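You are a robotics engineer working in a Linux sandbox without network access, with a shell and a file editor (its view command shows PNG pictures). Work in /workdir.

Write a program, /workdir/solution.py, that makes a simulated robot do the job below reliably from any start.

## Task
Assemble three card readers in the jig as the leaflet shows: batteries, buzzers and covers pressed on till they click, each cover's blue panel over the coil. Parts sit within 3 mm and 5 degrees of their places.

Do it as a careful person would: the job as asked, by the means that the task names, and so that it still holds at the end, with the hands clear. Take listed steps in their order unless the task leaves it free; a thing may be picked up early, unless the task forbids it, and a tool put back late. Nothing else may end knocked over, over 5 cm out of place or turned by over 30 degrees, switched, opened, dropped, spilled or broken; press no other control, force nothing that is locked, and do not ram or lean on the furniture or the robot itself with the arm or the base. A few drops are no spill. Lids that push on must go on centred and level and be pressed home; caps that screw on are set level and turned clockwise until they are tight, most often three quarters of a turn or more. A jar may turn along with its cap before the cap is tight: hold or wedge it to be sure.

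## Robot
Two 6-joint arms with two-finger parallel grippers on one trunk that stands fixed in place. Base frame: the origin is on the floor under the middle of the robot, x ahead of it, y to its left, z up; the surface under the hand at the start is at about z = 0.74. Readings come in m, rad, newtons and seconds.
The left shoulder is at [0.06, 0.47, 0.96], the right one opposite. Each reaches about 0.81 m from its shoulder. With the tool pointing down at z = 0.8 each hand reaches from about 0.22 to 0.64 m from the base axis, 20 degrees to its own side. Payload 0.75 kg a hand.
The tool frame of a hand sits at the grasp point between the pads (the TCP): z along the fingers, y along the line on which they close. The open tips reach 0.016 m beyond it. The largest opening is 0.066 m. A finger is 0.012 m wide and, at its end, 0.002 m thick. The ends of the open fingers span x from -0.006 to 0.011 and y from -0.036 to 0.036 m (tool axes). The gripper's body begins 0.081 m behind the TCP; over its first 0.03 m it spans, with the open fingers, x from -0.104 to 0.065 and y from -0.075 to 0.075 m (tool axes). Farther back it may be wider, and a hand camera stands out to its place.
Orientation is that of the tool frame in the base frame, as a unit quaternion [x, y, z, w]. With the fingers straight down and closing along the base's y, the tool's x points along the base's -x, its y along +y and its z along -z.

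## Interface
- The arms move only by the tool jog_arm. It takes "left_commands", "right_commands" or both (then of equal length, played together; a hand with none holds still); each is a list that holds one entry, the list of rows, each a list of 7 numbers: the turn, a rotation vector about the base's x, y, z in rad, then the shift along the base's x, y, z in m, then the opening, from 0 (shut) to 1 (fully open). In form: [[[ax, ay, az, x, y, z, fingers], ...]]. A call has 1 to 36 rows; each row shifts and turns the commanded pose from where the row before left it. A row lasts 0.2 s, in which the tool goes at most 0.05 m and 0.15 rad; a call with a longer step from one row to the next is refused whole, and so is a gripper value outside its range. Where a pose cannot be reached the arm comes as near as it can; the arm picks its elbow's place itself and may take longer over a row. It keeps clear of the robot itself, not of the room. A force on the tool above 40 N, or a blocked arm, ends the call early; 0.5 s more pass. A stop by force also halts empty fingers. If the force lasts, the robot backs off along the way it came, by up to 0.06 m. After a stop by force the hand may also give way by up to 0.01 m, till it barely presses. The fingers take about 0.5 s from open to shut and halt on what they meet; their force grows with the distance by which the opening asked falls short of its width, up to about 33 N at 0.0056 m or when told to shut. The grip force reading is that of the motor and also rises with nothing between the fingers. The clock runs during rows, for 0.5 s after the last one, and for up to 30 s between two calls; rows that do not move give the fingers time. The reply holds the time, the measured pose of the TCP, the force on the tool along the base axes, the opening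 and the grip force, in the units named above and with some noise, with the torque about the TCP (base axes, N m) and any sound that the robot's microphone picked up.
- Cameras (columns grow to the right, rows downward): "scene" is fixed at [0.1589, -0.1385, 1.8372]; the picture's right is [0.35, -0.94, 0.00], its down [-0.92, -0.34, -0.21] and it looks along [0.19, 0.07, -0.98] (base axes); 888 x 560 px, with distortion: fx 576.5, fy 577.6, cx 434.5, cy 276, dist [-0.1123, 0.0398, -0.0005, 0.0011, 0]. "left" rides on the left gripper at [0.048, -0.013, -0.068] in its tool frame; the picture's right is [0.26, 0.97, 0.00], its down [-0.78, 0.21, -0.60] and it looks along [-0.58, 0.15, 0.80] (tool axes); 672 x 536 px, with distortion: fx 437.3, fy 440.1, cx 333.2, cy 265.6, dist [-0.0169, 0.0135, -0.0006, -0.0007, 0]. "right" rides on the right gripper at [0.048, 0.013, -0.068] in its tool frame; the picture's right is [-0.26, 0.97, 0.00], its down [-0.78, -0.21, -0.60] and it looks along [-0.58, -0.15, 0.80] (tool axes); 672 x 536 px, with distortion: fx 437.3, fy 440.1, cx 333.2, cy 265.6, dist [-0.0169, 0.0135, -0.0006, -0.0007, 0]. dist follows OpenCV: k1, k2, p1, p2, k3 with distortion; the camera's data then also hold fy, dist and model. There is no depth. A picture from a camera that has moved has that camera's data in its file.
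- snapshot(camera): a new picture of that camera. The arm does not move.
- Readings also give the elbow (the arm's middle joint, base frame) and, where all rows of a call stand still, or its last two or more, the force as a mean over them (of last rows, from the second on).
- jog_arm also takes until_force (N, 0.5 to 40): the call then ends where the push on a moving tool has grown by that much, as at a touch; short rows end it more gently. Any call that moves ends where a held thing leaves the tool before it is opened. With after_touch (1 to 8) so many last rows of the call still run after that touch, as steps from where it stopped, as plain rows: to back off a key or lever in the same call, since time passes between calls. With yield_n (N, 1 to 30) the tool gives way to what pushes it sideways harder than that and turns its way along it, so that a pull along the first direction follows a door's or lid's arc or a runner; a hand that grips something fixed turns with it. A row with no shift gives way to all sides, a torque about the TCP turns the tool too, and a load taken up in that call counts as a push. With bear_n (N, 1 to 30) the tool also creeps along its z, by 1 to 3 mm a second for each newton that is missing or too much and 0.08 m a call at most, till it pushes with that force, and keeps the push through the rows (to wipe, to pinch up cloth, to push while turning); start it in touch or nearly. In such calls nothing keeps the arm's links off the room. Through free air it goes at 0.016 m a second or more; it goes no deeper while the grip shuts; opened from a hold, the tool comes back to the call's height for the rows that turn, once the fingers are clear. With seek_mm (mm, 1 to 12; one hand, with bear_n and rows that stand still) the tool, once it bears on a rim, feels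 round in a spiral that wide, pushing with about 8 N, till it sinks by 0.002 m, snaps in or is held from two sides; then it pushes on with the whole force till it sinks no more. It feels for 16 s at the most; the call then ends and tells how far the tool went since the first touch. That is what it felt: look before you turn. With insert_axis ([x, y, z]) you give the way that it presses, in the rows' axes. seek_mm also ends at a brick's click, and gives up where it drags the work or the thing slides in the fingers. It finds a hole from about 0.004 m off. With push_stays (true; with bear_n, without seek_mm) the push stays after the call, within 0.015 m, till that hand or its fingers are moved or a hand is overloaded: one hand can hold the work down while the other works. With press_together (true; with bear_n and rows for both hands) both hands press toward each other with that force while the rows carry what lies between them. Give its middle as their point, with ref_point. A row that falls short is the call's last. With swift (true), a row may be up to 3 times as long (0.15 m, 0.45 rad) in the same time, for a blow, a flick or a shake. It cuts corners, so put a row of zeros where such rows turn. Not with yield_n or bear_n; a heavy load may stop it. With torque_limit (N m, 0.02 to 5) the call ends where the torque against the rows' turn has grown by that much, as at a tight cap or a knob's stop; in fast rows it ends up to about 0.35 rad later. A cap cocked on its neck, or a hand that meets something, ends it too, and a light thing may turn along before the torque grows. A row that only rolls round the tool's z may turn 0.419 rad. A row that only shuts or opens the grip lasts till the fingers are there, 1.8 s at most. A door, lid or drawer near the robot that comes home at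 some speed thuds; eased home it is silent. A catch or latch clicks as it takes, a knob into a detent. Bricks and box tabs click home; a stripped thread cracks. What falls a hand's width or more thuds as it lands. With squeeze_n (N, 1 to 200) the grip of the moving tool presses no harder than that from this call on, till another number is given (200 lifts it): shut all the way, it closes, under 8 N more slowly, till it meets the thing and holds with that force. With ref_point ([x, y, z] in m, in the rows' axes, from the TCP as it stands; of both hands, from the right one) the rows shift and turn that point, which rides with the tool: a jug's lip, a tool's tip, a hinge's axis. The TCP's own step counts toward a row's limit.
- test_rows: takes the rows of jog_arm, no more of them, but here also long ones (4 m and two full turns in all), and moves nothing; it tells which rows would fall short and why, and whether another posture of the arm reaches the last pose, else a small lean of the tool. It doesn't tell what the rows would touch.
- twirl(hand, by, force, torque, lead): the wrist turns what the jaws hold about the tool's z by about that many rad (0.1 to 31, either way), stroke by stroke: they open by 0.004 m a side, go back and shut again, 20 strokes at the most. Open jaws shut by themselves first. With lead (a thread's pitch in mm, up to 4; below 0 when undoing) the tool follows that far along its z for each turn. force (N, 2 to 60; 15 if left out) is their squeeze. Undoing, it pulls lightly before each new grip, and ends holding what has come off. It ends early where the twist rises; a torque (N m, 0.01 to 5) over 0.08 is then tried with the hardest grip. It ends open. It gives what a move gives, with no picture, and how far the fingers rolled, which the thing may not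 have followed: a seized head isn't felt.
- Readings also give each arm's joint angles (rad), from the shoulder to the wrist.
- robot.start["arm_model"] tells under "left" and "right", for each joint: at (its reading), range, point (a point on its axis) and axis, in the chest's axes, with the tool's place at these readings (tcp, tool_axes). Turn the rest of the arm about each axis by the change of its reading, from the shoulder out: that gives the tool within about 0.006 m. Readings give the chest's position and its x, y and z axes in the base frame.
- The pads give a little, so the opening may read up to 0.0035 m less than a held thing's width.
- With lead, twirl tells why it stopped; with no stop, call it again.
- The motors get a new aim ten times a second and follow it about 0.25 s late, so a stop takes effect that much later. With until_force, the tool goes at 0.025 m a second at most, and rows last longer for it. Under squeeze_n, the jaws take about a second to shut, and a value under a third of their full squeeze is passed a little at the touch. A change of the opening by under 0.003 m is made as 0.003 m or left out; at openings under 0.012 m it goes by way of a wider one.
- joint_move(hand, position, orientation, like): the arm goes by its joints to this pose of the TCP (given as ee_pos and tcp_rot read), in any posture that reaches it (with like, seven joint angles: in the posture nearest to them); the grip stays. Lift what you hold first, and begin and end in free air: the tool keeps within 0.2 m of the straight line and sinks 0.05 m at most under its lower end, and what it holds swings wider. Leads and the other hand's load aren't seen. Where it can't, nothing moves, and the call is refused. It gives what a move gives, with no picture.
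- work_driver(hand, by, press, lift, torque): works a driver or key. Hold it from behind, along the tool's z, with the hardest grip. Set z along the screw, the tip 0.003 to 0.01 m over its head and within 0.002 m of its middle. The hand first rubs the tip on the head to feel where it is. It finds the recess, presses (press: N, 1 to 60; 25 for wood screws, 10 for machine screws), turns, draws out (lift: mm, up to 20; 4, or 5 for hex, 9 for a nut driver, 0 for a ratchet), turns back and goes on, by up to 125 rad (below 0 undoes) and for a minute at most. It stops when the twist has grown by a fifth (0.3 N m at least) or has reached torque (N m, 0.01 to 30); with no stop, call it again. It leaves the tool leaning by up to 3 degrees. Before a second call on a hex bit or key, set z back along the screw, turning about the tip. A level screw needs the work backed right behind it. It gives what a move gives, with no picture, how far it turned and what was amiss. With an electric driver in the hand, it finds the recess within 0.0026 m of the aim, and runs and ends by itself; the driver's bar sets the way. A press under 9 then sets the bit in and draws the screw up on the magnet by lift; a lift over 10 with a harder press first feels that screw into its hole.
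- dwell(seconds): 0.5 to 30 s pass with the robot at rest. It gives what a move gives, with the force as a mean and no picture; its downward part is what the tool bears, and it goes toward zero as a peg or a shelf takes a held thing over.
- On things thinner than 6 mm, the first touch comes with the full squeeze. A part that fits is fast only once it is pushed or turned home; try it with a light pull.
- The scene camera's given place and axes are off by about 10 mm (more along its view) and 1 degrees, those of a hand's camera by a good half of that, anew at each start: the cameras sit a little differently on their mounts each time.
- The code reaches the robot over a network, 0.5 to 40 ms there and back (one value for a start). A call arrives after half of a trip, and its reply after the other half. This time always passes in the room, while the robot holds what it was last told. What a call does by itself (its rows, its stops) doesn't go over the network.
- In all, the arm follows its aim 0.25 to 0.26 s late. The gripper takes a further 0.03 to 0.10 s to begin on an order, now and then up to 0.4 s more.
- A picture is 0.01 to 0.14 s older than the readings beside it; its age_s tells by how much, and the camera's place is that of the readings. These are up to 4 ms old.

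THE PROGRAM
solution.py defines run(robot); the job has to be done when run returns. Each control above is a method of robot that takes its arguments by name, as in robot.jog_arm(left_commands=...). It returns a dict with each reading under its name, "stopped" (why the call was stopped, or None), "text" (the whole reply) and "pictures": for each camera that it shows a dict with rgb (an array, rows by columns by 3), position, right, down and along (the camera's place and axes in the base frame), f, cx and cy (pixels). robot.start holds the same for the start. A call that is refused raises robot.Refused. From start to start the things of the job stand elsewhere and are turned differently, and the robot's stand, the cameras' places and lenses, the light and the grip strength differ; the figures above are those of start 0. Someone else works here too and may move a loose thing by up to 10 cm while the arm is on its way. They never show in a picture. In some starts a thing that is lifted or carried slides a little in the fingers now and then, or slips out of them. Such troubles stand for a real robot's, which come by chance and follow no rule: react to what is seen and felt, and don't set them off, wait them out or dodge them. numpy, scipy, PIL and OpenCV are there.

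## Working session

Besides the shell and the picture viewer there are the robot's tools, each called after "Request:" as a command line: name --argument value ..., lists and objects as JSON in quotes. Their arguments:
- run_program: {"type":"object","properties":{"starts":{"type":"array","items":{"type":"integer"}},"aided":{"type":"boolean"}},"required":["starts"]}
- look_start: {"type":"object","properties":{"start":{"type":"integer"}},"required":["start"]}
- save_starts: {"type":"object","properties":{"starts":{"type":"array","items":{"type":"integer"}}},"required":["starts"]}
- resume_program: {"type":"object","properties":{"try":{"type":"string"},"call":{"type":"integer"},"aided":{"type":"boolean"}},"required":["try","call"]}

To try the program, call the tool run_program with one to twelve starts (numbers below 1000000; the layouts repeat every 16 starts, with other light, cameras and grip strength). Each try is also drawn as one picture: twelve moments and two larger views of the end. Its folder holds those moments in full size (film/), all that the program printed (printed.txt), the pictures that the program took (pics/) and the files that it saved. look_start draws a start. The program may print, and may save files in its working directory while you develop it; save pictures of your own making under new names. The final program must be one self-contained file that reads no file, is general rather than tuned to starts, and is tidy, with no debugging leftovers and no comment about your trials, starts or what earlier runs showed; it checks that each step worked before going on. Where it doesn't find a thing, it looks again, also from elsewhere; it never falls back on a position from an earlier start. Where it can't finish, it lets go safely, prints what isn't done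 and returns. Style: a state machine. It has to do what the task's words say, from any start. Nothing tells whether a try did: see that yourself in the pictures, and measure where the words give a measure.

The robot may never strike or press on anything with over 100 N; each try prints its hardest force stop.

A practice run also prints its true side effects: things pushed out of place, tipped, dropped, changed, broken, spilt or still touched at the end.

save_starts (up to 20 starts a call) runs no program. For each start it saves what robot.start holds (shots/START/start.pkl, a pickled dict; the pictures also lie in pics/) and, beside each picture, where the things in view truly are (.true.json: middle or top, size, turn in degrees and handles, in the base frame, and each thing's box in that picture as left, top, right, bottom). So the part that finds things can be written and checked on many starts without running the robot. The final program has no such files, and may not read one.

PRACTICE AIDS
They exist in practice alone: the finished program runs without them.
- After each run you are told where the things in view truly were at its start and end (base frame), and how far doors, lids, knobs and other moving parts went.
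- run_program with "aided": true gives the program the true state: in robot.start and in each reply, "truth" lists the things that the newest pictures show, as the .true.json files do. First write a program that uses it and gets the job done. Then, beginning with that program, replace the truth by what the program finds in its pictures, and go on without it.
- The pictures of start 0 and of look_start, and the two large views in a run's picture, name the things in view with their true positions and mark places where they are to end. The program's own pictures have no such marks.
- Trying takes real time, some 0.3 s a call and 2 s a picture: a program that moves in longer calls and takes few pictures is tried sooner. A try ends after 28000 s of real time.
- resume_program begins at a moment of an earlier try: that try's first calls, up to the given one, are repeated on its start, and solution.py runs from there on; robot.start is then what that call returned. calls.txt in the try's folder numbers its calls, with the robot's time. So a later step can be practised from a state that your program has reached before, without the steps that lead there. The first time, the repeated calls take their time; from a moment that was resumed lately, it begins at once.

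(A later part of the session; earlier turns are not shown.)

```bash
cd /workdir; cat src/i_world.py
```

```text
# ------------------------------------------------------------------- world

READERS = 3
ORDER = ('chassis', 'board', 'battery', 'buzzer', 'cover')
AREA_LOW, AREA_HIGH = np.array([0.17, -0.76]), np.array([0.78, 0.76])
MAP_CELL = 5 * MM
FOAM_HEIGHT = 11 * MM
CLOSE = 0.19
PLAIN = 0.1
LEAFLET_FOUND = 20 * MM
SYMMETRY = {'jig': 1, 'chassis': 1, 'board': 1, 'battery': 2, 'buzzer': 24, 'cover': 1}
ANYWHERE = spread_of((1000, 1000, 1.5), (0.2, 0.2, 60))
LYING = spread_of((40, 40, 0.3), (0.2, 0.2, 30))
FALLEN = spread_of(20, 20)
NUDGED = spread_of((5, 5, 0.1), (0.1, 0.1, 6))
STEADY = spread_of(0.5, 0.5)
GRIPPED = spread_of((1, 0.4, 1), (1, 2, 1))
SLIPPED = spread_of((3, 0.4, 3), (1, 5, 1))


def between_fingers(hold, spread):
    """The covariance, in a held part's own frame, of a spread given at the fingertips in the tool's axes."""
    rates = adjoint(inv(hold) @ frame(TIP))
    return rates @ variance(spread) @ rates.T


def on_bench(pose, spread):
    """The covariance, in a lying part's own frame, of a spread given in level axes."""
    rates = adjoint(frame(rotation=pose[:3, :3].T))
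    return rates @ variance(spread) @ rates.T


def lookalikes(kind, fallen):
    """The poses in which a part may lie, in the frame of a guess at it."""
    turns = [(0, 0, 0)] + [(0, 0, 180)] * (kind in ('chassis', 'board'))
    if fallen and kind == 'battery':
        turns += [(0, 90, 0), (90, 0, 0), (90, 0, 60), (90, 0, 120)]
    if fallen and kind == 'buzzer':
        turns += [(0, 90, yaw) for yaw in range(0, 180, 30)]
    turns = Rotation.from_euler('xyz', turns, degrees=True).as_matrix()
    return [SHAPES[kind].resting(turn) if turn[2, 2] < 0.5 else frame(rotation=turn) for turn in turns]


class World:
    """What the robot knows: its arms, the things that it has seen, and where the bench is bare."""

    def __init__(self, robot):
        self.robot, self.belief = robot, Belief()
        self.arms = [Arm(robot, name, self.belief) for name in ('left', 'right')]
        self.cells = np.dstack(np.meshgrid(*(np.arange(a, b, MAP_CELL) for a, b in zip(AREA_LOW, AREA_HIGH))))
        self.jig = Thing(self.belief, 'jig', frame([*(AREA_LOW + AREA_HIGH) / 2, TABLE_Z]), ANYWHERE)
        self.leaflet = Thing(self.belief, 'leaflet', self.behind_jig(), ANYWHERE)
        self.things, self.lost, self.oriented = [self.jig, self.leaflet], [], False
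        self.bare, self.unseen = np.zeros(self.cells.shape[:2], bool), np.zeros(self.cells.shape[:2])

    def start_anew(self):
        """Forgets what lies on the bench, and what was learnt of the jig's place and of the arms' errors."""
        for thing in [thing for thing in self.things if thing.loose]:
            self.forget(thing)
        for arm in self.arms:
            arm.forget_errors()
        self.jig.put(frame([*self.jig.pose[:2, 3], TABLE_Z], rot_z(-90 * DEG)), ANYWHERE)
        self.guess_leaflet()
        self.lost, self.bare[:], self.unseen[:] = [], False, np.abs(self.cells[..., 0] - 0.47) < 0.27

    def bench(self):
        """The corners of the area in which the parts lie."""
        middle = self.jig.pose[1, 3]
        return np.maximum(AREA_LOW, [0, middle - 0.57]), np.minimum(AREA_HIGH, [1, middle + 0.57])

    def within(self, low, high):
        return ((self.cells > low) & (self.cells < high)).all(-1)

    def clarity(self, eye, stride=1):
        """How likely a part on each cell of the map is to be found from here."""
        distances = np.hypot(norm(self.cells[::stride, ::stride] - eye[:2]), eye[2] - TABLE_Z)
        return np.clip((0.56 - distances) / 0.2, 0, 0.9)

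    def loose(self, kind):
        return [thing for thing in self.things if thing.kind == kind and thing.loose]

    def missing(self):
        return [kind for kind in ORDER if sum(thing.kind == kind for thing in self.things) < READERS]

    def places_lost(self, kind):
        """Where the parts of a kind that are missing were last."""
        return [place[:2] for lost, place in self.lost if lost == kind and kind in self.missing()]

    def behind_jig(self, shift=0.0):
        """The pose of the leaflet if it stands so far to the right of the jig's middle."""
        return levelled(self.jig.pose) @ frame([shift, 0.165, TABLE_Z - self.jig.pose[2, 3]])

    def guess_leaflet(self):
        self.leaflet.put(self.behind_jig(), spread_of((35, 14, 0.5), (0.7, 0.2, 3)))

    def leaflet_shifts(self):
        """How far to the right the leaflet may stand, given where the bench has shown bare."""
        x, y, _ = carry(inv(self.behind_jig()), np.insert(self.cells[self.bare], 2, TABLE_Z, axis=1)).T
        shifts = np.arange(-0.14, 0.141, 0.004)
        covered = (np.abs(x[np.abs(y + 0.025) < 0.015] - shifts[:, None]) < SHAPES['leaflet'].high[0]).sum(1)
        return shifts[covered < covered.min() + 12]

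    def wonder(self, place, radius):
        """Makes the bench round a place worth a look."""
        self.unseen[norm(self.cells - place[:2]) < radius] = 0.06 / radius ** 2

    def forget(self, thing):
        """Drops a thing that is not where it was."""
        self.wonder(thing.middle, 0.12)
        self.bare[norm(self.cells - thing.middle[:2]) < 0.12] = False
        self.lost.append((thing.kind, thing.middle))
        self.things.remove(thing)
        self.belief.forget(thing)

    def double_of(self, kind, middle, but=None):
        return any(thing is not but and thing.kind == kind and norm(thing.middle - middle) < 8 * MM
                   for thing in self.things)

    def tidy(self):
        """Drops the things that were found twice, and the notes on lost ones that have turned up."""
        for thing in self.things[::-1]:
            if thing.loose and self.double_of(thing.kind, thing.middle, thing):
                self.things.remove(thing)
                self.belief.forget(thing)
        self.lost = [(kind, place) for kind, place in self.lost if kind in self.missing()]

    def overlaps(self, kind, pose):
        """Whether a part at this pose would take up much of the room of a thing that is known."""
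        shape = SHAPES[kind]
        for thing in self.things:
            if isinstance(thing.parent, Arm) or thing is self.leaflet:
                continue
            between = inv(thing.pose) @ pose
            for a, b, way in ((shape, thing.shape, between), (thing.shape, shape, inv(between))):
                points = carry(way, a.middle + (a.high - a.low) * np.c_[rect(-0.3, 0.3, -0.3, 0.3), np.zeros(4)])
                inside = (points > b.low - [0, 0, 0.02]) & (points < b.high + [0, 0, 0.005])
                if inside.all(1).any():
                    return True
        return False

    def look(self, arm):
        if arm.still < 2:
            arm.jog([], rest=2 - arm.still)
        return Sight(self, arm, self.robot.snapshot(camera=arm.name)['pictures'][arm.name])


class Sight:
    """One picture of a hand's camera, and what it adds to the belief."""

    def __init__(self, world, arm, picture):
        self.world, self.belief, self.arm, self.view = world, world.belief, arm, View(picture)
        self.features = colour_features(self.view.rgb)
        arm.bench_colour = bench_colour(self.features, arm.bench_colour)
        self.view.chances = colour_chances(self.features, arm.bench_colour)
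        self.fingers = fingers_shape(arm.width + (1.5 * MM if arm.held else 0))
        if not arm.calibrated and arm.width > 0.06:
            fit = fit_fingers(self.view, self.fingers, inv(arm.camera.value))
            if fit.quality > 0.6:
                self.belief.fuse([(arm.camera, -adjoint(arm.camera.value))], fit.information, fit.pull,
                                 spread_of(0.25, 0.25))
                arm.calibrated = True
        self.view.pose = arm.camera.pose
        self.seen = set()

    def in_camera(self, pose):
        return inv(self.arm.camera.pose) @ pose

    def shows(self, thing):
        x, y, z = carry(inv(self.arm.camera.pose), thing.middle)
        reach = 1.3 * thing.shape.radius
        return z + reach > 0.02 and abs(x) < 0.8 * z + reach and abs(y) < 0.63 * z + reach

    def scene(self, thing):
        """The fingers and the things that may hide this one or lie behind it."""
        eye = self.arm.camera.pose[:3, 3]

        def cone(other):
            distance = norm(other.middle - eye)
            return (other.middle - eye) / distance, np.arcsin(min(other.shape.radius / distance, 1))

        way, angle = cone(thing)
        scene = [(self.fingers, inv(self.arm.camera.value))]
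        for other in self.world.things:
            other_way, other_angle = cone(other)
            if other is not thing and np.arccos(min(way @ other_way, 1)) < angle + other_angle:
                scene.append((other.shape, self.in_camera(other.pose)))
        return scene

    def rates(self, thing):
        pose = thing.pose
        return thing.links(pose) + [(member, -block) for member, block in self.arm.camera.links(pose)]

    def fit(self, thing, spread=STEADY):
        """Fits a thing's shape where it is believed to be, allowing for this much more than the belief's doubt."""
        prior = self.belief.doubt(self.rates(thing)) + variance(spread) + variance(STEADY)
        return fit_shape(self.view, thing.shape, self.scene(thing), self.in_camera(thing.pose), prior)

    def accept(self, thing, fit):
        floor = SHAPE_ERROR * (15 if thing.kind == 'leaflet' else 1)
        self.belief.fuse(self.rates(thing), fit.information, fit.pull, floor)
        self.view.pose = self.arm.camera.pose
        self.seen.add(thing)

    def colours(self, thing, pose=None):
        return colour_check(self.view, thing.shape, self.scene(thing),
                            self.in_camera(thing.pose) if pose is None else pose)

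    def measure(self, thing, spread=None, margin=0.03):
        """Sharpens the belief with a thing that shows where it should or, within `spread`, where it has got to."""
        fit = self.fit(thing)
        if spread is not None and fit and (fit.quality < 0.72 or fit.surprise > 9):
            wider = self.fit(thing, spread)
            if wider.merit > max(fit.merit + margin, 0.55):
                self.belief.loosen(thing, spread)
                fit = wider
        if fit is None or fit.merit < 0.44 or self.colours(thing, fit.pose)[1] < 0.25:
            return False
        self.accept(thing, fit)
        return True

    def check_hold(self):
        """Measures the held part anew, unless it looks as it did when it was last measured. False if that fails."""
        arm, part = self.arm, self.arm.held
        light = np.log(cv2.GaussianBlur(self.view.rgb.sum(2, dtype=np.float32), (0, 0), 1.5) + 20)
        slopes, slipped = np.dstack(np.gradient(light)), between_fingers(part.value, SLIPPED)
        if arm.hold_picture:
            mask, before = arm.hold_picture
            if unit(before.ravel()) @ unit(slopes[mask].ravel()) > 0.6:
                return True
            self.belief.loosen(part, slipped)
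        if not self.measure(part, slipped * (6 if arm.hold_picture else 1), margin=0.1):
            return self.colours(part)[1] > (0.8 if arm.hold_picture else 0.5)
        mask = fill_shape(np.zeros(light.shape, np.uint8), part.shape, self.in_camera(part.pose), self.view.pixels)
        mask = cv2.erode(mask, np.ones((9, 9), np.uint8)) * self.unhidden([]) > 0
        arm.hold_picture = mask, slopes[mask]
        return True

    def review(self, centre=None, radius=1.0):
        """Measures the things around a place, and forgets the loose ones that are plainly not there."""
        eye = self.arm.camera.pose[:3, 3]
        for thing in sorted(self.world.things, key=lambda t: (t.loose, -t.shape.radius / norm(t.middle - eye))):
            far = centre is not None and norm((thing.middle - centre)[:2]) > radius + min(thing.shape.radius, 0.06)
            if far or thing in self.seen or isinstance(thing.parent, Arm) or not self.shows(thing):
                continue
            if thing is self.world.leaflet and thing.doubt > LEAFLET_FOUND:
                continue
            if thing.loose:
                self.belief.loosen(thing, on_bench(thing.pose, 0.04 * NUDGED))
            if self.colours(thing)[0] < (0.2 if thing.kind in ORDER else 0.03):
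                continue
            if self.measure(thing, on_bench(thing.pose, NUDGED) if thing.loose else None):
                self.check_top(thing)
            elif thing.loose:
                share, agreement = self.colours(thing)
                if share > 0.6 and (agreement < 0.3 or norm(thing.middle - eye) < CLOSE):
                    self.world.forget(thing)
        return self

    def mottle(self, part, pose):
        """How much fine pattern shows on the top of a part at this pose; NaN if that face is not in plain view."""
        pose, reach = self.in_camera(pose), np.outer(part.shape.high[:2], np.linspace(-0.5, 0.5, 17))
        points = carry(pose, np.stack(np.meshgrid(*reach, part.shape.high[2]), -1).reshape(-1, 3))
        pixels, hidden = self.view.pixels(points), first_hits(self.scene(part), unit(points))[0] < norm(points) - MM
        if hidden.any() or not self.view.inside(pixels).all() or unit(points.mean(0)) @ pose[:3, 2] > -0.3:
            return np.nan
        columns, rows = np.round(pixels).astype(int).T
        patch = self.features[rows, columns].reshape(17, 17, 3)
        return np.percentile(norm(patch - cv2.blur(patch, (9, 9))), 93)

    def check_top(self, part):
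        """Only its print or its dot tells the top of a small part from its underside."""
        if part.loose and part.kind in SMALL and norm(part.middle - self.view.pose[:3, 3]) < CLOSE:
            over = part.pose @ part.shape.turned(rot_y(np.pi))
            if self.mottle(part, part.pose) < PLAIN or self.mottle(part, over) > 2 * PLAIN:
                part.fallen |= not part.tumbled
                part.put(over, spread_of(2, 3))

    def unhidden(self, things):
        """A mask of the picture without the fingers and these things."""
        mask = fill_shape(np.zeros(self.view.rgb.shape[:2], np.uint8), self.fingers, inv(self.arm.camera.value),
                          self.view.pixels)
        for thing in things:
            if self.shows(thing):
                fill_shape(mask, thing.shape, self.in_camera(thing.pose), self.view.pixels)
        return 1 - cv2.dilate(mask, np.ones((7, 7), np.uint8)).astype(np.float32)

    def find_jig(self):
        """Finds the jig by its colours, however far off the belief is. False unless most of it shows."""
        jig, self.view.clear = self.world.jig, self.unhidden([])
        poses = candidates(self.view, 'jig', AREA_LOW, AREA_HIGH, frame([0, 0, TABLE_Z]), ('table',), 0.15)
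        if not poses:
            return False
        plain = colour_check(self.view, jig.shape, self.scene(jig)[:1], self.in_camera(poses[0]))[0] > 0.6
        information = np.diag(spread_of((8, 8, 99), (99, 99, 4)) ** -2) * (1 if plain else 0.02)
        self.belief.fuse(self.rates(jig), information, information @ six_of(inv(jig.pose) @ poses[0]))
        self.world.guess_leaflet()
        self.view.pose = self.arm.camera.pose
        if plain and not self.measure(jig):
            raise Trouble('the jig is not where its colours show')
        return plain

    def discover(self, centre=None, radius=0.42):
        """Finds things that are not known yet around a place, and notes where the bench is bare."""
        world = self.world
        centre = self.view.pose[:3, 3] if centre is None else centre
        for kind in SMALL:
            self.discover_fallen(kind)
        self.view.clear = self.unhidden([self.arm.held] if self.arm.held else [])
        low, high = np.clip([centre[:2] - radius, centre[:2] + radius], *world.bench())
        for kind in ('cover', 'chassis', 'board', 'battery', 'buzzer'):
            rest = frame([0, 0, TABLE_Z + FOAM_HEIGHT * (kind == 'board')])
            grounds = ('black', 'table') if kind == 'board' else ('table',)
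            for pose in candidates(self.view, kind, low, high, rest, grounds, 0.22):
                if not world.overlaps(kind, pose):
                    self.examine_lying(kind, pose)
        plan = Plan(self.view, AREA_LOW, AREA_HIGH, TABLE_Z, MAP_CELL)
        clear = world.clarity(self.view.pose[:3, 3]) * world.within(*world.bench())
        world.bare |= (plan.chance(['table']) > 0) & (clear > 0.3)
        shown = cv2.erode(plan.shown.astype(np.uint8), np.ones((7, 7), np.uint8))
        world.unseen *= 1 - clear * shown * world.within(low, high)
        for kind in ('cover', 'chassis', 'board'):
            self.discover_fallen(kind)
        return self

    def discover_fallen(self, kind):
        """Finds a lost part that may lie askew, and on top of other things."""
        world, places = self.world, np.array(self.world.places_lost(kind))
        if len(places) == 0:
            return None
        low, high = np.clip([places.min(0) - 0.15, places.max(0) + 0.15], *world.bench())
        self.view.clear = self.unhidden([thing for thing in world.things
                                         if thing is self.arm.held or thing.kind == kind and kind in SMALL])
        rest = frame([0, 0, TABLE_Z + 0.018])
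        poses = candidates(self.view, kind, low, high, rest, (), 0.2)[:6]
        if kind in UNDERSIDE_PAINT:
            poses += candidates(self.view, kind, low, high, rest @ SHAPES[kind].resting(rot_y(np.pi)), (), 0.38)[:3]
        return next(filter(None, (self.examine_fallen(kind, pose) for pose in poses)), None)

    def reconsider(self, part):
        """Finds a fallen part anew from close by, where its sides look less alike. Returns the better guess, if any."""
        guess = self.fit(part, spread_of(4, 10))
        self.world.forget(part)
        found = self.review(part.middle, 0.1).discover_fallen(part.kind)
        if guess and (found is None or guess.merit > self.fit(found).merit):
            if found:
                self.world.forget(found)
            found = self.examine(part.kind, self.view.pose @ guess.pose, FALLEN, variance(STEADY))
            if found:
                self.check_top(found)
        return found

    def examine_fallen(self, kind, pose):
        """Moves a guess along the line of sight till it rests on what lies there, and examines it."""
        shape, scene = SHAPES[kind], [(thing.shape, self.in_camera(thing.pose)) for thing in self.world.things]
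        foot = np.stack(np.meshgrid(*np.outer(shape.high[:2], np.linspace(-0.8, 0.8, 12)), 0), -1).reshape(-1, 3)
        rays = unit(carry(self.in_camera(pose), foot))
        heights = carry(self.view.pose, rays * np.minimum(first_hits(scene, rays)[0], 9)[:, None])[:, 2]
        ray = carry(pose, shape.middle) - self.view.pose[:3, 3]
        ray /= min(ray[2], -0.01)
        ground = np.clip(np.percentile(heights, 85), TABLE_Z, TABLE_Z + 0.05)
        pose = shifted(pose, (ground - shape.heights(pose).min()) * ray)
        uneven = np.clip(np.ptp(np.maximum(heights, TABLE_Z)) / 0.01, 0.2 if kind in SMALL else 1, 1)
        along = np.r_[8 * MM * uneven * ray @ pose[:3, :3], 0, 0, 0]
        near = spread_of((4, 4, 4 * uneven), (11 * uneven, 11 * uneven, 11))
        part = self.examine(kind, pose, FALLEN, variance(near) + np.outer(along, along), True)
        if part:
            part.fallen = True
            self.check_top(part)
        return part

    def examine_lying(self, kind, pose):
        if kind in SMALL and self.world.places_lost(kind):
            return self.examine_fallen(kind, pose)
        lying = LYING + spread_of((0, 0, 7 * (kind == 'board')), 0)
        sideways = 2 + 10 * norm(pose[:3, 3] - self.view.pose[:3, 3])
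        return self.examine(kind, pose, lying, variance(np.minimum(lying, spread_of((sideways, sideways, 7), 6))))

    def examine(self, kind, pose, spread, near, fallen=False):
        """Keeps and returns a guess at a thing if the picture's edges bear it out within the covariance `near`."""
        trials, level = [], np.outer(*[[0, 0, 1, 1, 1, 0]] * 2)
        for turn in lookalikes(kind, fallen):
            thing, rates = Thing(self.belief, kind, pose @ turn, spread), adjoint(inv(turn))
            prior = rates @ near @ rates.T + self.belief.doubt(self.rates(thing)[1:]) * level + variance(STEADY)
            fit = fit_shape(self.view, thing.shape, self.scene(thing), self.in_camera(thing.pose), prior)
            if fit and fit.merit > 0.6:
                share, agreement = self.colours(thing, fit.pose)
                middle = carry(self.view.pose @ fit.pose, thing.shape.middle)
                sunk = fallen and thing.shape.heights(self.view.pose @ fit.pose).min() < TABLE_Z - 6 * MM
                if share > 0.4 and agreement > 0.45 and not sunk and not self.world.double_of(kind, middle):
                    trials.append((fit.merit - 15 * carry(turn, thing.shape.middle)[2], thing.value, fit))
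            self.belief.forget(thing)
        if not trials:
            return None
        _, pose, fit = max(trials, key=lambda trial: trial[0])
        thing = Thing(self.belief, kind, pose, spread)
        self.accept(thing, fit)
        self.world.things.append(thing)
        return thing
```

```bash
cd /workdir; cat src/k_job.py
```

```text
# ----------------------------------------------------------------- the job

CLICKING = ('battery', 'buzzer', 'cover')
SEAT_PLACES = {'board': (0, 22, 12.2), 'battery': (-12.5, -30.1, 8.9), 'buzzer': (12.5, -32.05, 8.9),
               'cover': (0, 0, 8.9)}
RIMS = {'chassis': 6 * MM, 'board': 5.8 * MM, 'battery': 5 * MM, 'buzzer': 5.2 * MM, 'cover': 9.1 * MM}
PRESS_FORCES = {'chassis': (6,), 'board': (6,), 'battery': (4, 7, 10, 13, 16, 2, 8, 12, 16),
                'buzzer': (4, 7, 10, 13, 16, 2, 8, 12, 16), 'cover': (7, 12, 16, 20, 24)}
MOST_PRESSES, MOST_SEARCHES, MOST_TROUBLES = 3, 5, 25


class Seat:
    """The place of one part: a nest of the jig, or a place in that nest's chassis."""

    def __init__(self, world, kind, nest, chassis=None):
        self.world, self.kind, self.nest, self.chassis = world, kind, nest, chassis
        place = SEAT_PLACES[kind] if chassis else ((nest - 1) * NEST_PITCH, 0, PAD_TOP)
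        self.place, self.part, self.done = frame(np.array(place) * MM), None, False
        self.presses, self.misses = 0, 0

    def __str__(self):
        return f'the {self.kind} of reader {self.nest + 1}'

    @property
    def base(self):
        return self.chassis.part if self.chassis else self.world.jig

    @property
    def pose(self):
        return self.base.pose @ self.place

    def like(self, pose):
        """Of the poses at which a part sits here, the one nearest to this pose."""
        yaw = yaw_of(inv(self.pose) @ pose)
        return self.pose @ frame(rotation=rot_z(yaw - wrap(yaw, 2 * np.pi / SYMMETRY[self.kind])))

    def offset(self, pose):
        """How far a part at this pose is from its place: sideways, in height, in tilt and in turn."""
        six = six_of(inv(self.like(pose)) @ pose)
        return norm(six[:2]), six[2], norm(six[3:5]), abs(six[5]) * (self.kind != 'buzzer')

    def takes(self, pose):
        """Whether a part at this pose needs no more than a push."""
        side, _, tilt, turn = self.offset(pose)
        return side < 2.5 * MM and turn < 4.5 * DEG and tilt < 45 * DEG


class Job:
    """The state machine. Each state is a method that returns the next one."""

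    def __init__(self, robot):
        self.robot, self.world = robot, World(robot)
        self.planner = Planner(self.world)
        nests = [Seat(self.world, 'chassis', nest) for nest in range(READERS)]
        self.seats = nests + [Seat(self.world, kind, nest.nest, nest) for kind in ORDER[1:] for nest in nests]
        self.move, self.searches, self.troubles = None, 0, 0

    def run(self):
        """Whatever goes wrong in a state leads to a recovery and, if that does not help, to a safe end."""
        state = self.take_bearings
        while state:
            try:
                state = state()
            except Exception as trouble:
                print(f'{state.__name__}: {trouble}')
                self.troubles += 1
                if state == self.abandon:
                    state = self.report
                else:
                    state = self.recover if self.troubles < MOST_TROUBLES + 3 else self.abandon

    # Getting about

    def go(self, arm, goal):
        if not arm.in_step:
            arm.sync()
        arm.parked, arm.miss = False, np.zeros(3)
        arm.follow(self.planner.route(arm, goal), rest=2)

    def park(self, arm):
        if not arm.parked:
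            self.go(arm, frame([0.28, 0.47 * arm.side, 0.97], hand_down()))
            arm.parked = True

    def travel(self, arm, goal):
        for other in self.world.arms:
            if other is not arm:
                self.park(other)
        self.go(arm, goal)

    def rise(self, arm, height=HOVER):
        arm.line(shifted(arm.pose, height * UP), rest=2)

    def look_out(self, arms, weights):
        arm, pose = self.planner.lookout(arms, weights)
        arm.grip = 1.0
        self.travel(arm, pose)
        return self.world.look(arm)

    def look_round(self):
        self.look_out(self.world.arms, self.world.unseen).review().discover()

    def look_closely(self, arm, part):
        arm.grip = 1.0
        tool = self.planner.press_tool(arm, part)[0]
        poses = [shifted(tool, (1 - share) * HOVER * UP) @ frame(share * np.array([0.008, 0, -HOVER - 0.005]))
                 for share in (1, 0.5, 0)]
        self.travel(arm, next((pose for pose in poses if arm.reaches(pose)), poses[-1]))
        return self.world.look(arm)

    def look_holding(self, place):
        """Checks the held part and the things round a place."""
        arm = self.move.arm
        if arm.width < self.move.grasp.width / 2:
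            raise Trouble(f'the {arm.held.kind} left the fingers')
        for _ in range(2):
            sight = self.world.look(arm)
            if sight.check_hold():
                return sight.review(place[:3, 3], 0.08)
        raise Trouble(f'the {arm.held.kind} has turned in the fingers')

    def check_bearings(self, seen):
        if not seen & {self.world.jig, self.move.seat.base}:
            self.world.oriented = False
            raise Trouble(f'the place for {self.move.seat} does not show')

    def let_go(self, pose, spread, parent=None):
        arm = self.move.arm
        arm.open(self.planner.release_opening(arm, self.move.grasp.width))
        for _ in range(2):
            if arm.squeeze > 1.5:
                arm.open(arm.width + 5 * MM)
        arm.held.put(pose, spread, parent)
        arm.held = None
        self.rise(arm)

    def touch(self, arm, part):
        """Sets the shut fingertips on top of a part. Returns the point of the tool that touches."""
        tool, point = self.planner.press_tool(arm, part)
        if tool is None:
            raise Trouble(f'no room to press on the {part.kind}')
        arm.grip = 0.0
        self.travel(arm, shifted(tool, 20 * MM * UP))
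        arm.open(0)
        arm.line_up(tool, point, MM, 5 * MM)
        arm.lower(shifted(tool, -5 * MM * UP), point, 2 * MM, 5 * MM)
        return point

    # States

    def take_bearings(self):
        """A part can be mistaken for its neighbour, so each arm finds the jig before it looks at any."""
        world = self.world
        world.start_anew()
        for arm in world.arms[::-1]:
            for _ in range(5):
                sight = self.look_out([arm], norm(world.cells - world.jig.pose[:2, 3]) < 0.16)
                if sight.find_jig():
                    break
            else:
                raise Trouble(f'the {arm.name} hand does not find the jig')
            sight.review().discover()
        world.oriented = True
        return self.survey

    def survey(self):
        """Looks over the bench till all parts are found."""
        for number in range(12):
            if number < 4 or self.world.missing():
                self.look_round()
        return self.choose

    def find_leaflet(self):
        """The lines printed on the leaflet look like its edges, so its ends are found from the bare bench."""
        world = self.world
        for end in (1, -1, 1, -1):
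            shifts = world.leaflet_shifts()
            if np.ptp(shifts) > 0.045:
                world.wonder(carry(world.behind_jig(shifts.mean()), [0.23 * end, -0.03, 0]), 0.04)
                self.look_round()
        world.leaflet.put(world.behind_jig(world.leaflet_shifts().mean()), spread_of((12, 14, 0.5), (0.7, 0.2, 3)))
        return self.choose

    def choose(self):
        """Decides what is to be done next for the first kind of part that is not yet in all of its seats."""
        world, waiting = self.world, [seat for seat in self.seats if not seat.done]
        if not waiting or self.troubles >= MOST_TROUBLES:
            return self.finish
        if not world.oriented:
            return self.take_bearings
        if world.leaflet.doubt > LEAFLET_FOUND:
            return self.find_leaflet
        world.tidy()
        kind = waiting[0].kind
        parts = world.loose(kind)
        for part in parts:
            if part.fallen:
                self.move, part.fallen = Move(0, self.planner.arm_for(part), part), False
                return self.visit if self.move.arm else self.choose
        if not world.missing():
            self.searches = 0
        elif self.searches < MOST_SEARCHES or not parts:
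            return self.search
        astray = [part for part in parts if part.pose[2, 3] > TABLE_Z + FOAM_HEIGHT + 4 * MM or not part.level]
        self.move = self.planner.next_move(astray or parts, [seat for seat in waiting if seat.kind == kind])
        if self.move is None:
            self.look_round()
            raise Trouble(f'no way to bring a {kind} to its place')
        if self.move.grasp is None:
            return self.drag
        return self.preview if self.move.seat and kind in LARGE else self.approach

    def search(self):
        """Looks for a missing part from a new place."""
        self.searches += 1
        self.troubles += self.searches > MOST_SEARCHES
        self.look_round()
        return self.choose

    def visit(self):
        """Takes a close look at a part that fell. One that lies in an open seat is inspected there."""
        arm, place = self.move.arm, self.move.part.middle
        self.troubles += 0.25
        sight = self.look_closely(arm, self.move.part)
        part = self.move.part = sight.reconsider(self.move.part)
        sight.discover(place, 0.13)
        if part is None or norm(part.middle - place) > 0.04:
            return self.choose
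        part.fallen = False
        for seat in self.seats:
            if seat.kind == part.kind and not seat.done and seat.takes(part.pose):
                self.move.seat, seat.part, seat.presses, arm.clicked = seat, part, 0, False
                part.put(part.pose, spread_of(1, 2), seat.base)
                return self.inspect
        return self.choose

    def drag(self):
        """Drags a part that cannot be gripped where it lies."""
        arm, part, expected = self.move.arm, self.move.part, self.move.part.middle
        self.troubles += 1
        if part not in self.look_closely(arm, part).review(expected, 0.1).seen:
            return self.choose
        point = self.touch(arm, part)
        start, shift = arm.pose, (self.move.spot[:3, 3] - part.pose[:3, 3]) * [1, 1, 0]
        for share in np.linspace(0, 1, 6):
            arm.lean(arm.solve(shifted(start, share * shift)), point, -3 * UP)
        self.world.forget(part)
        self.rise(arm)
        arm.open(WIDEST)
        self.world.look(arm).discover(expected, 0.15)
        return self.choose

    def preview(self):
        """A large part in the hand hides its seat, so the empty hand looks there first."""
        arm, part, grasp, seat = self.move.arm, self.move.part, self.move.grasp, self.move.seat
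        tool = self.planner.seat_tool(arm, seat, grasp.held, grasp.width, [part])
        if tool is None:
            raise Trouble(f'something is in the way of {seat}')
        arm.grip = 1.0
        self.travel(arm, shifted(tool, HOVER * UP))
        self.check_bearings(self.world.look(arm).review(seat.pose[:3, 3], 0.08).seen)
        return self.approach if part in self.world.things else self.choose

    def approach(self):
        """Comes over the part and makes sure that it is still there."""
        arm, part, grasp = self.move.arm, self.move.part, self.move.grasp
        arm.grip = min(1.0, (grasp.width + 12 * MM) / WIDEST)
        self.travel(arm, shifted(self.move.tool, HOVER * UP))
        expected = part.middle
        sight = self.world.look(arm).review(expected, 0.1)
        if part not in sight.seen and part in self.world.things:
            self.world.forget(part)
        sight.discover(expected, 0.13)
        if part not in sight.seen:
            self.troubles += 0.5
            return self.choose
        opening = self.planner.grip_opening(self.move.tool, grasp.width, part, TIGHT)
        if opening is None or not arm.reaches(self.move.tool, 0.05):
            self.troubles += 0.25
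            return self.choose
        arm.open(opening)
        return self.grip

    def grip(self):
        """Grips and lifts the part, and measures how it sits in the fingers."""
        arm, part, grasp = self.move.arm, self.move.part, self.move.grasp
        tips = carry(self.move.tool, finger_points(grasp.width))[:, 2].min()
        top = min(part.shape.heights(part.pose).max() - tips, HOVER - 12 * MM)
        across = (part.pose @ self.move.turn @ grasp.held)[:3, 1]
        way = (UP - across[2] * across) / (1 - across[2] ** 2)
        part.failures += 1
        arm.line_up(shifted(self.move.tool, top * way), TIP, 2 * MM, 6 * MM)
        if not self.world.look(arm).measure(part, on_bench(part.pose, NUDGED)):
            raise Trouble(f'the {part.kind} is not under the hand')
        arm.line_up(shifted(self.move.tool, top * way), TIP, MM)
        if arm.lower(self.move.tool, TIP, 4 * MM, top / 2, way) > 2.5 * MM:
            raise Trouble(f'the fingers do not get down beside the {part.kind}')
        if part.kind == 'board':
            # Closing in two steps keeps a board from riding up the finger that meets it first.
            arm.open(grasp.width + MM)
        arm.open(0)
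        if not -4.5 * MM < arm.width - grasp.width < 2 * MM:
            raise Trouble(f'the fingers did not close on the {part.kind}')
        hold = frame((inv(arm.pose) @ part.pose)[:3, 3] * [1, 0, 1], inv(self.move.turn @ grasp.held)[:3, :3])
        part.put(arm.pose @ hold, between_fingers(hold, GRIPPED), arm)
        part.failures -= 1
        arm.held, arm.hold_picture = part, None
        self.rise(arm)
        self.look_holding(part.pose)
        return self.bring

    def bring(self):
        """Carries the part over its seat, or over its spot on the bench."""
        move = self.move
        arm, hold, width = move.arm, inv(move.part.value), move.grasp.width
        if move.seat:
            tool = self.planner.seat_tool(arm, move.seat, hold, width)
        else:
            tool = self.planner.best_tool(arm, move.part.kind, move.spot @ move.rest, hold,
                                          lambda tool: self.planner.opening(tool, width, [move.part]))
        if tool is None or self.troubles >= MOST_TROUBLES:
            return self.put_aside
        move.lie = move.seat and inv(move.seat.pose) @ tool @ move.part.value
        self.travel(arm, shifted(tool, HOVER * UP))
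        return self.insert if move.seat else self.set_down

    def put_aside(self):
        """Carries a part that cannot go where it should over some other spot on the bench."""
        move = self.move
        move.part.failures += 1
        self.troubles += 0.5
        move.seat, move.spot = None, self.planner.spot_for(move.arm, move.grasp.width, move.rest)
        if move.spot is None:
            move.rest = move.part.shape.resting(move.part.pose[:3, :3])
            move.spot = self.planner.spot_for(move.arm, move.grasp.width, move.rest)
        if move.spot is None:
            raise Trouble(f'no room for the {move.part.kind} on the bench')
        self.travel(move.arm, shifted(move.spot @ move.rest @ inv(move.part.value), HOVER * UP))
        return self.set_down

    def set_down(self):
        """Lays the part on the bench and finds it there again."""
        arm, part, spot = self.move.arm, self.move.part, self.move.spot @ self.move.rest
        self.look_holding(spot).discover(spot[:3, 3], 0.13)
        tool = self.planner.best_tool(arm, part.kind, spot, inv(part.value),
                                      lambda tool: self.planner.opening(tool, self.move.grasp.width, [part]))
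        if tool is None or self.planner.gap(carry(spot, hull_points(part.shape))) < 2 * MM:
            return self.put_aside
        point = part.value[:3, 3]
        arm.line_up(tool, point, 2 * MM, 5 * MM)
        if arm.lower(shifted(tool, -2 * MM * UP), point, 2 * MM) > 9 * MM:
            self.world.bare[norm(self.world.cells - spot[:2, 3]) < part.shape.radius] = False
            self.rise(arm)
            return self.put_aside
        lying = frame([*part.pose[:2, 3], TABLE_Z], rot_z(yaw_of(part.pose)))
        self.let_go(lying, spread_of((3, 3, 0.3), (0.2, 0.2, 4)))
        if tilt_of(spot) > 5 * DEG:
            self.world.forget(part)
        self.world.look(arm).review(lying[:3, 3], 0.1).discover_fallen(part.kind)
        return self.choose

    def insert(self):
        """Lowers the part into its seat and lets go. A small part is pressed home while it is still held."""
        arm, part, seat = self.move.arm, self.move.part, self.move.seat
        rim, lie, width, arm.clicked = RIMS[part.kind], self.move.lie, self.move.grasp.width, False

        def goal(height):
            return shifted(seat.pose @ lie @ inv(part.value), height * UP)

        for _ in range(3):
            seen = set()
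            for tolerance, lead in ((1.5 * MM, 6.5 * MM), (0.6 * MM, 4 * MM)):
                seen |= self.look_holding(seat.pose).seen
                if not arm.reaches(goal(0), 0.015) or not self.planner.fits_seat(goal(0), width, (), -MM):
                    self.troubles += 0.25
                    return self.bring
                arm.line_up(goal(rim), part.value[:3, 3], tolerance, lead)
            if part.kind not in LARGE:
                self.check_bearings(seen)
            if arm.lower(goal(-1.5 * MM), part.value[:3, 3], 2 * MM, rim + 1.5 * MM) < 4.6 * MM:
                if part.kind in ('battery', 'buzzer'):
                    arm.push_home(part.value[:3, 3], (7, 11, 14, 17))
                break
            self.look_holding(seat.pose)
            side, height, _, _ = seat.offset(part.pose)
            if side < 2.5 * MM and height - lie[2, 3] < 3.2 * MM:
                break
            seat.misses += 1
            if seat.misses % 3:
                self.rise(arm, 12 * MM)
        seat.part, seat.presses = part, 0
        self.let_go(seat.like(part.pose), spread_of(1.5, 2.5), seat.base)
        self.world.belief.loosen(seat.base, spread_of((0.3, 0.3, 0.1), (0.1, 0.1, 0.3)) * (seat.chassis is not None))
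        return self.inspect

    def inspect(self):
        """A seat is done once its part has clicked or, if it has no catch, shows level and all the way down."""
        arm, seat = self.move.arm, self.move.seat
        part = seat.part
        for attempt in range(3):
            sight = self.world.look(arm)
            sight.measure(seat.base)
            if sight.measure(part, spread_of(5, 10)) or arm.clicked:
                break
            self.go(arm, shifted(arm.pose @ frame([-0.015, 0.02 * (-1) ** attempt, 0]), 0.02 * UP))
        else:
            seat.part = None
            self.world.forget(part)
            raise Trouble(f'{seat} does not show in its place')
        sight.review(seat.pose[:3, 3], 0.08)
        (_, height, tilt, _), near = seat.offset(part.pose), seat.takes(part.pose)
        if arm.clicked if part.kind in CLICKING else near and height < 1.8 * MM and tilt < 4 * DEG:
            seat.done = True
            return self.choose
        if near and seat.presses < MOST_PRESSES:
            return self.press
        seat.part = None
        part.put(part.pose, spread_of(1, 2))
        raise Trouble(f'{seat} does not sit in its place')

    def press(self):
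        """Presses the part home with the shut fingertips."""
        arm, seat = self.move.arm, self.move.seat
        part, arm.clicked = seat.part, False
        seat.presses += 1
        point = self.touch(arm, part)
        if carry(inv(seat.pose) @ arm.pose, point)[2] < PRESS_POINTS[part.kind][2] * MM + 4.5 * MM:
            arm.push_home(point, PRESS_FORCES[part.kind])
        self.rise(arm)
        if arm.clicked:
            part.put(seat.like(part.pose), spread_of(0.5, 0.5), seat.base)
        else:
            self.world.belief.loosen(part, spread_of(1.5, 2.5))
        arm.open(WIDEST)
        return self.inspect

    def recover(self):
        """Gets the hand into free air, finds out what it holds and takes up the work from there."""
        for arm in self.world.arms:
            if not arm.parked:
                self.planner.setbacks.append((arm, arm.pose))
            if not arm.parked and arm.pose[2, 3] < TABLE_Z + 0.09:
                if not arm.held:
                    arm.open(max(arm.width + 4 * MM, arm.grip * WIDEST))
                arm.in_step = False
                arm.jog([np.r_[0, 0, 0, 0.012 * UP]] * 4)
            if not arm.in_step:
                arm.sync()
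        if self.move is None or self.move.arm is None:
            return self.choose
        arm, seat = self.move.arm, self.move.seat
        if arm.held and arm.width > self.move.grasp.width / 2:
            return self.put_aside
        if arm.held:
            self.world.forget(arm.held)
            arm.held = None
        arm.open(WIDEST)
        if seat and seat.part and not seat.done:
            return self.inspect
        self.world.look(arm).review().discover()
        return self.choose

    def abandon(self):
        """Sets down what a hand still holds, right where it is."""
        for arm in self.world.arms:
            if arm.held:
                arm.sync()
                arm.lower(shifted(arm.pose, (TABLE_Z - arm.held.pose[2, 3]) * UP), TIP, 6 * MM)
                self.let_go(arm.held.pose, STEADY)
        return self.finish()

    def finish(self):
        """Takes the hands clear of the work."""
        for arm in self.world.arms:
            self.park(arm)
        return self.report

    def report(self):
        missing = [str(seat) for seat in self.seats if not seat.done]
        print('Not done: ' + ', '.join(missing) if missing else 'All three card readers are assembled.')


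def run(robot):
    Job(robot).run()
```

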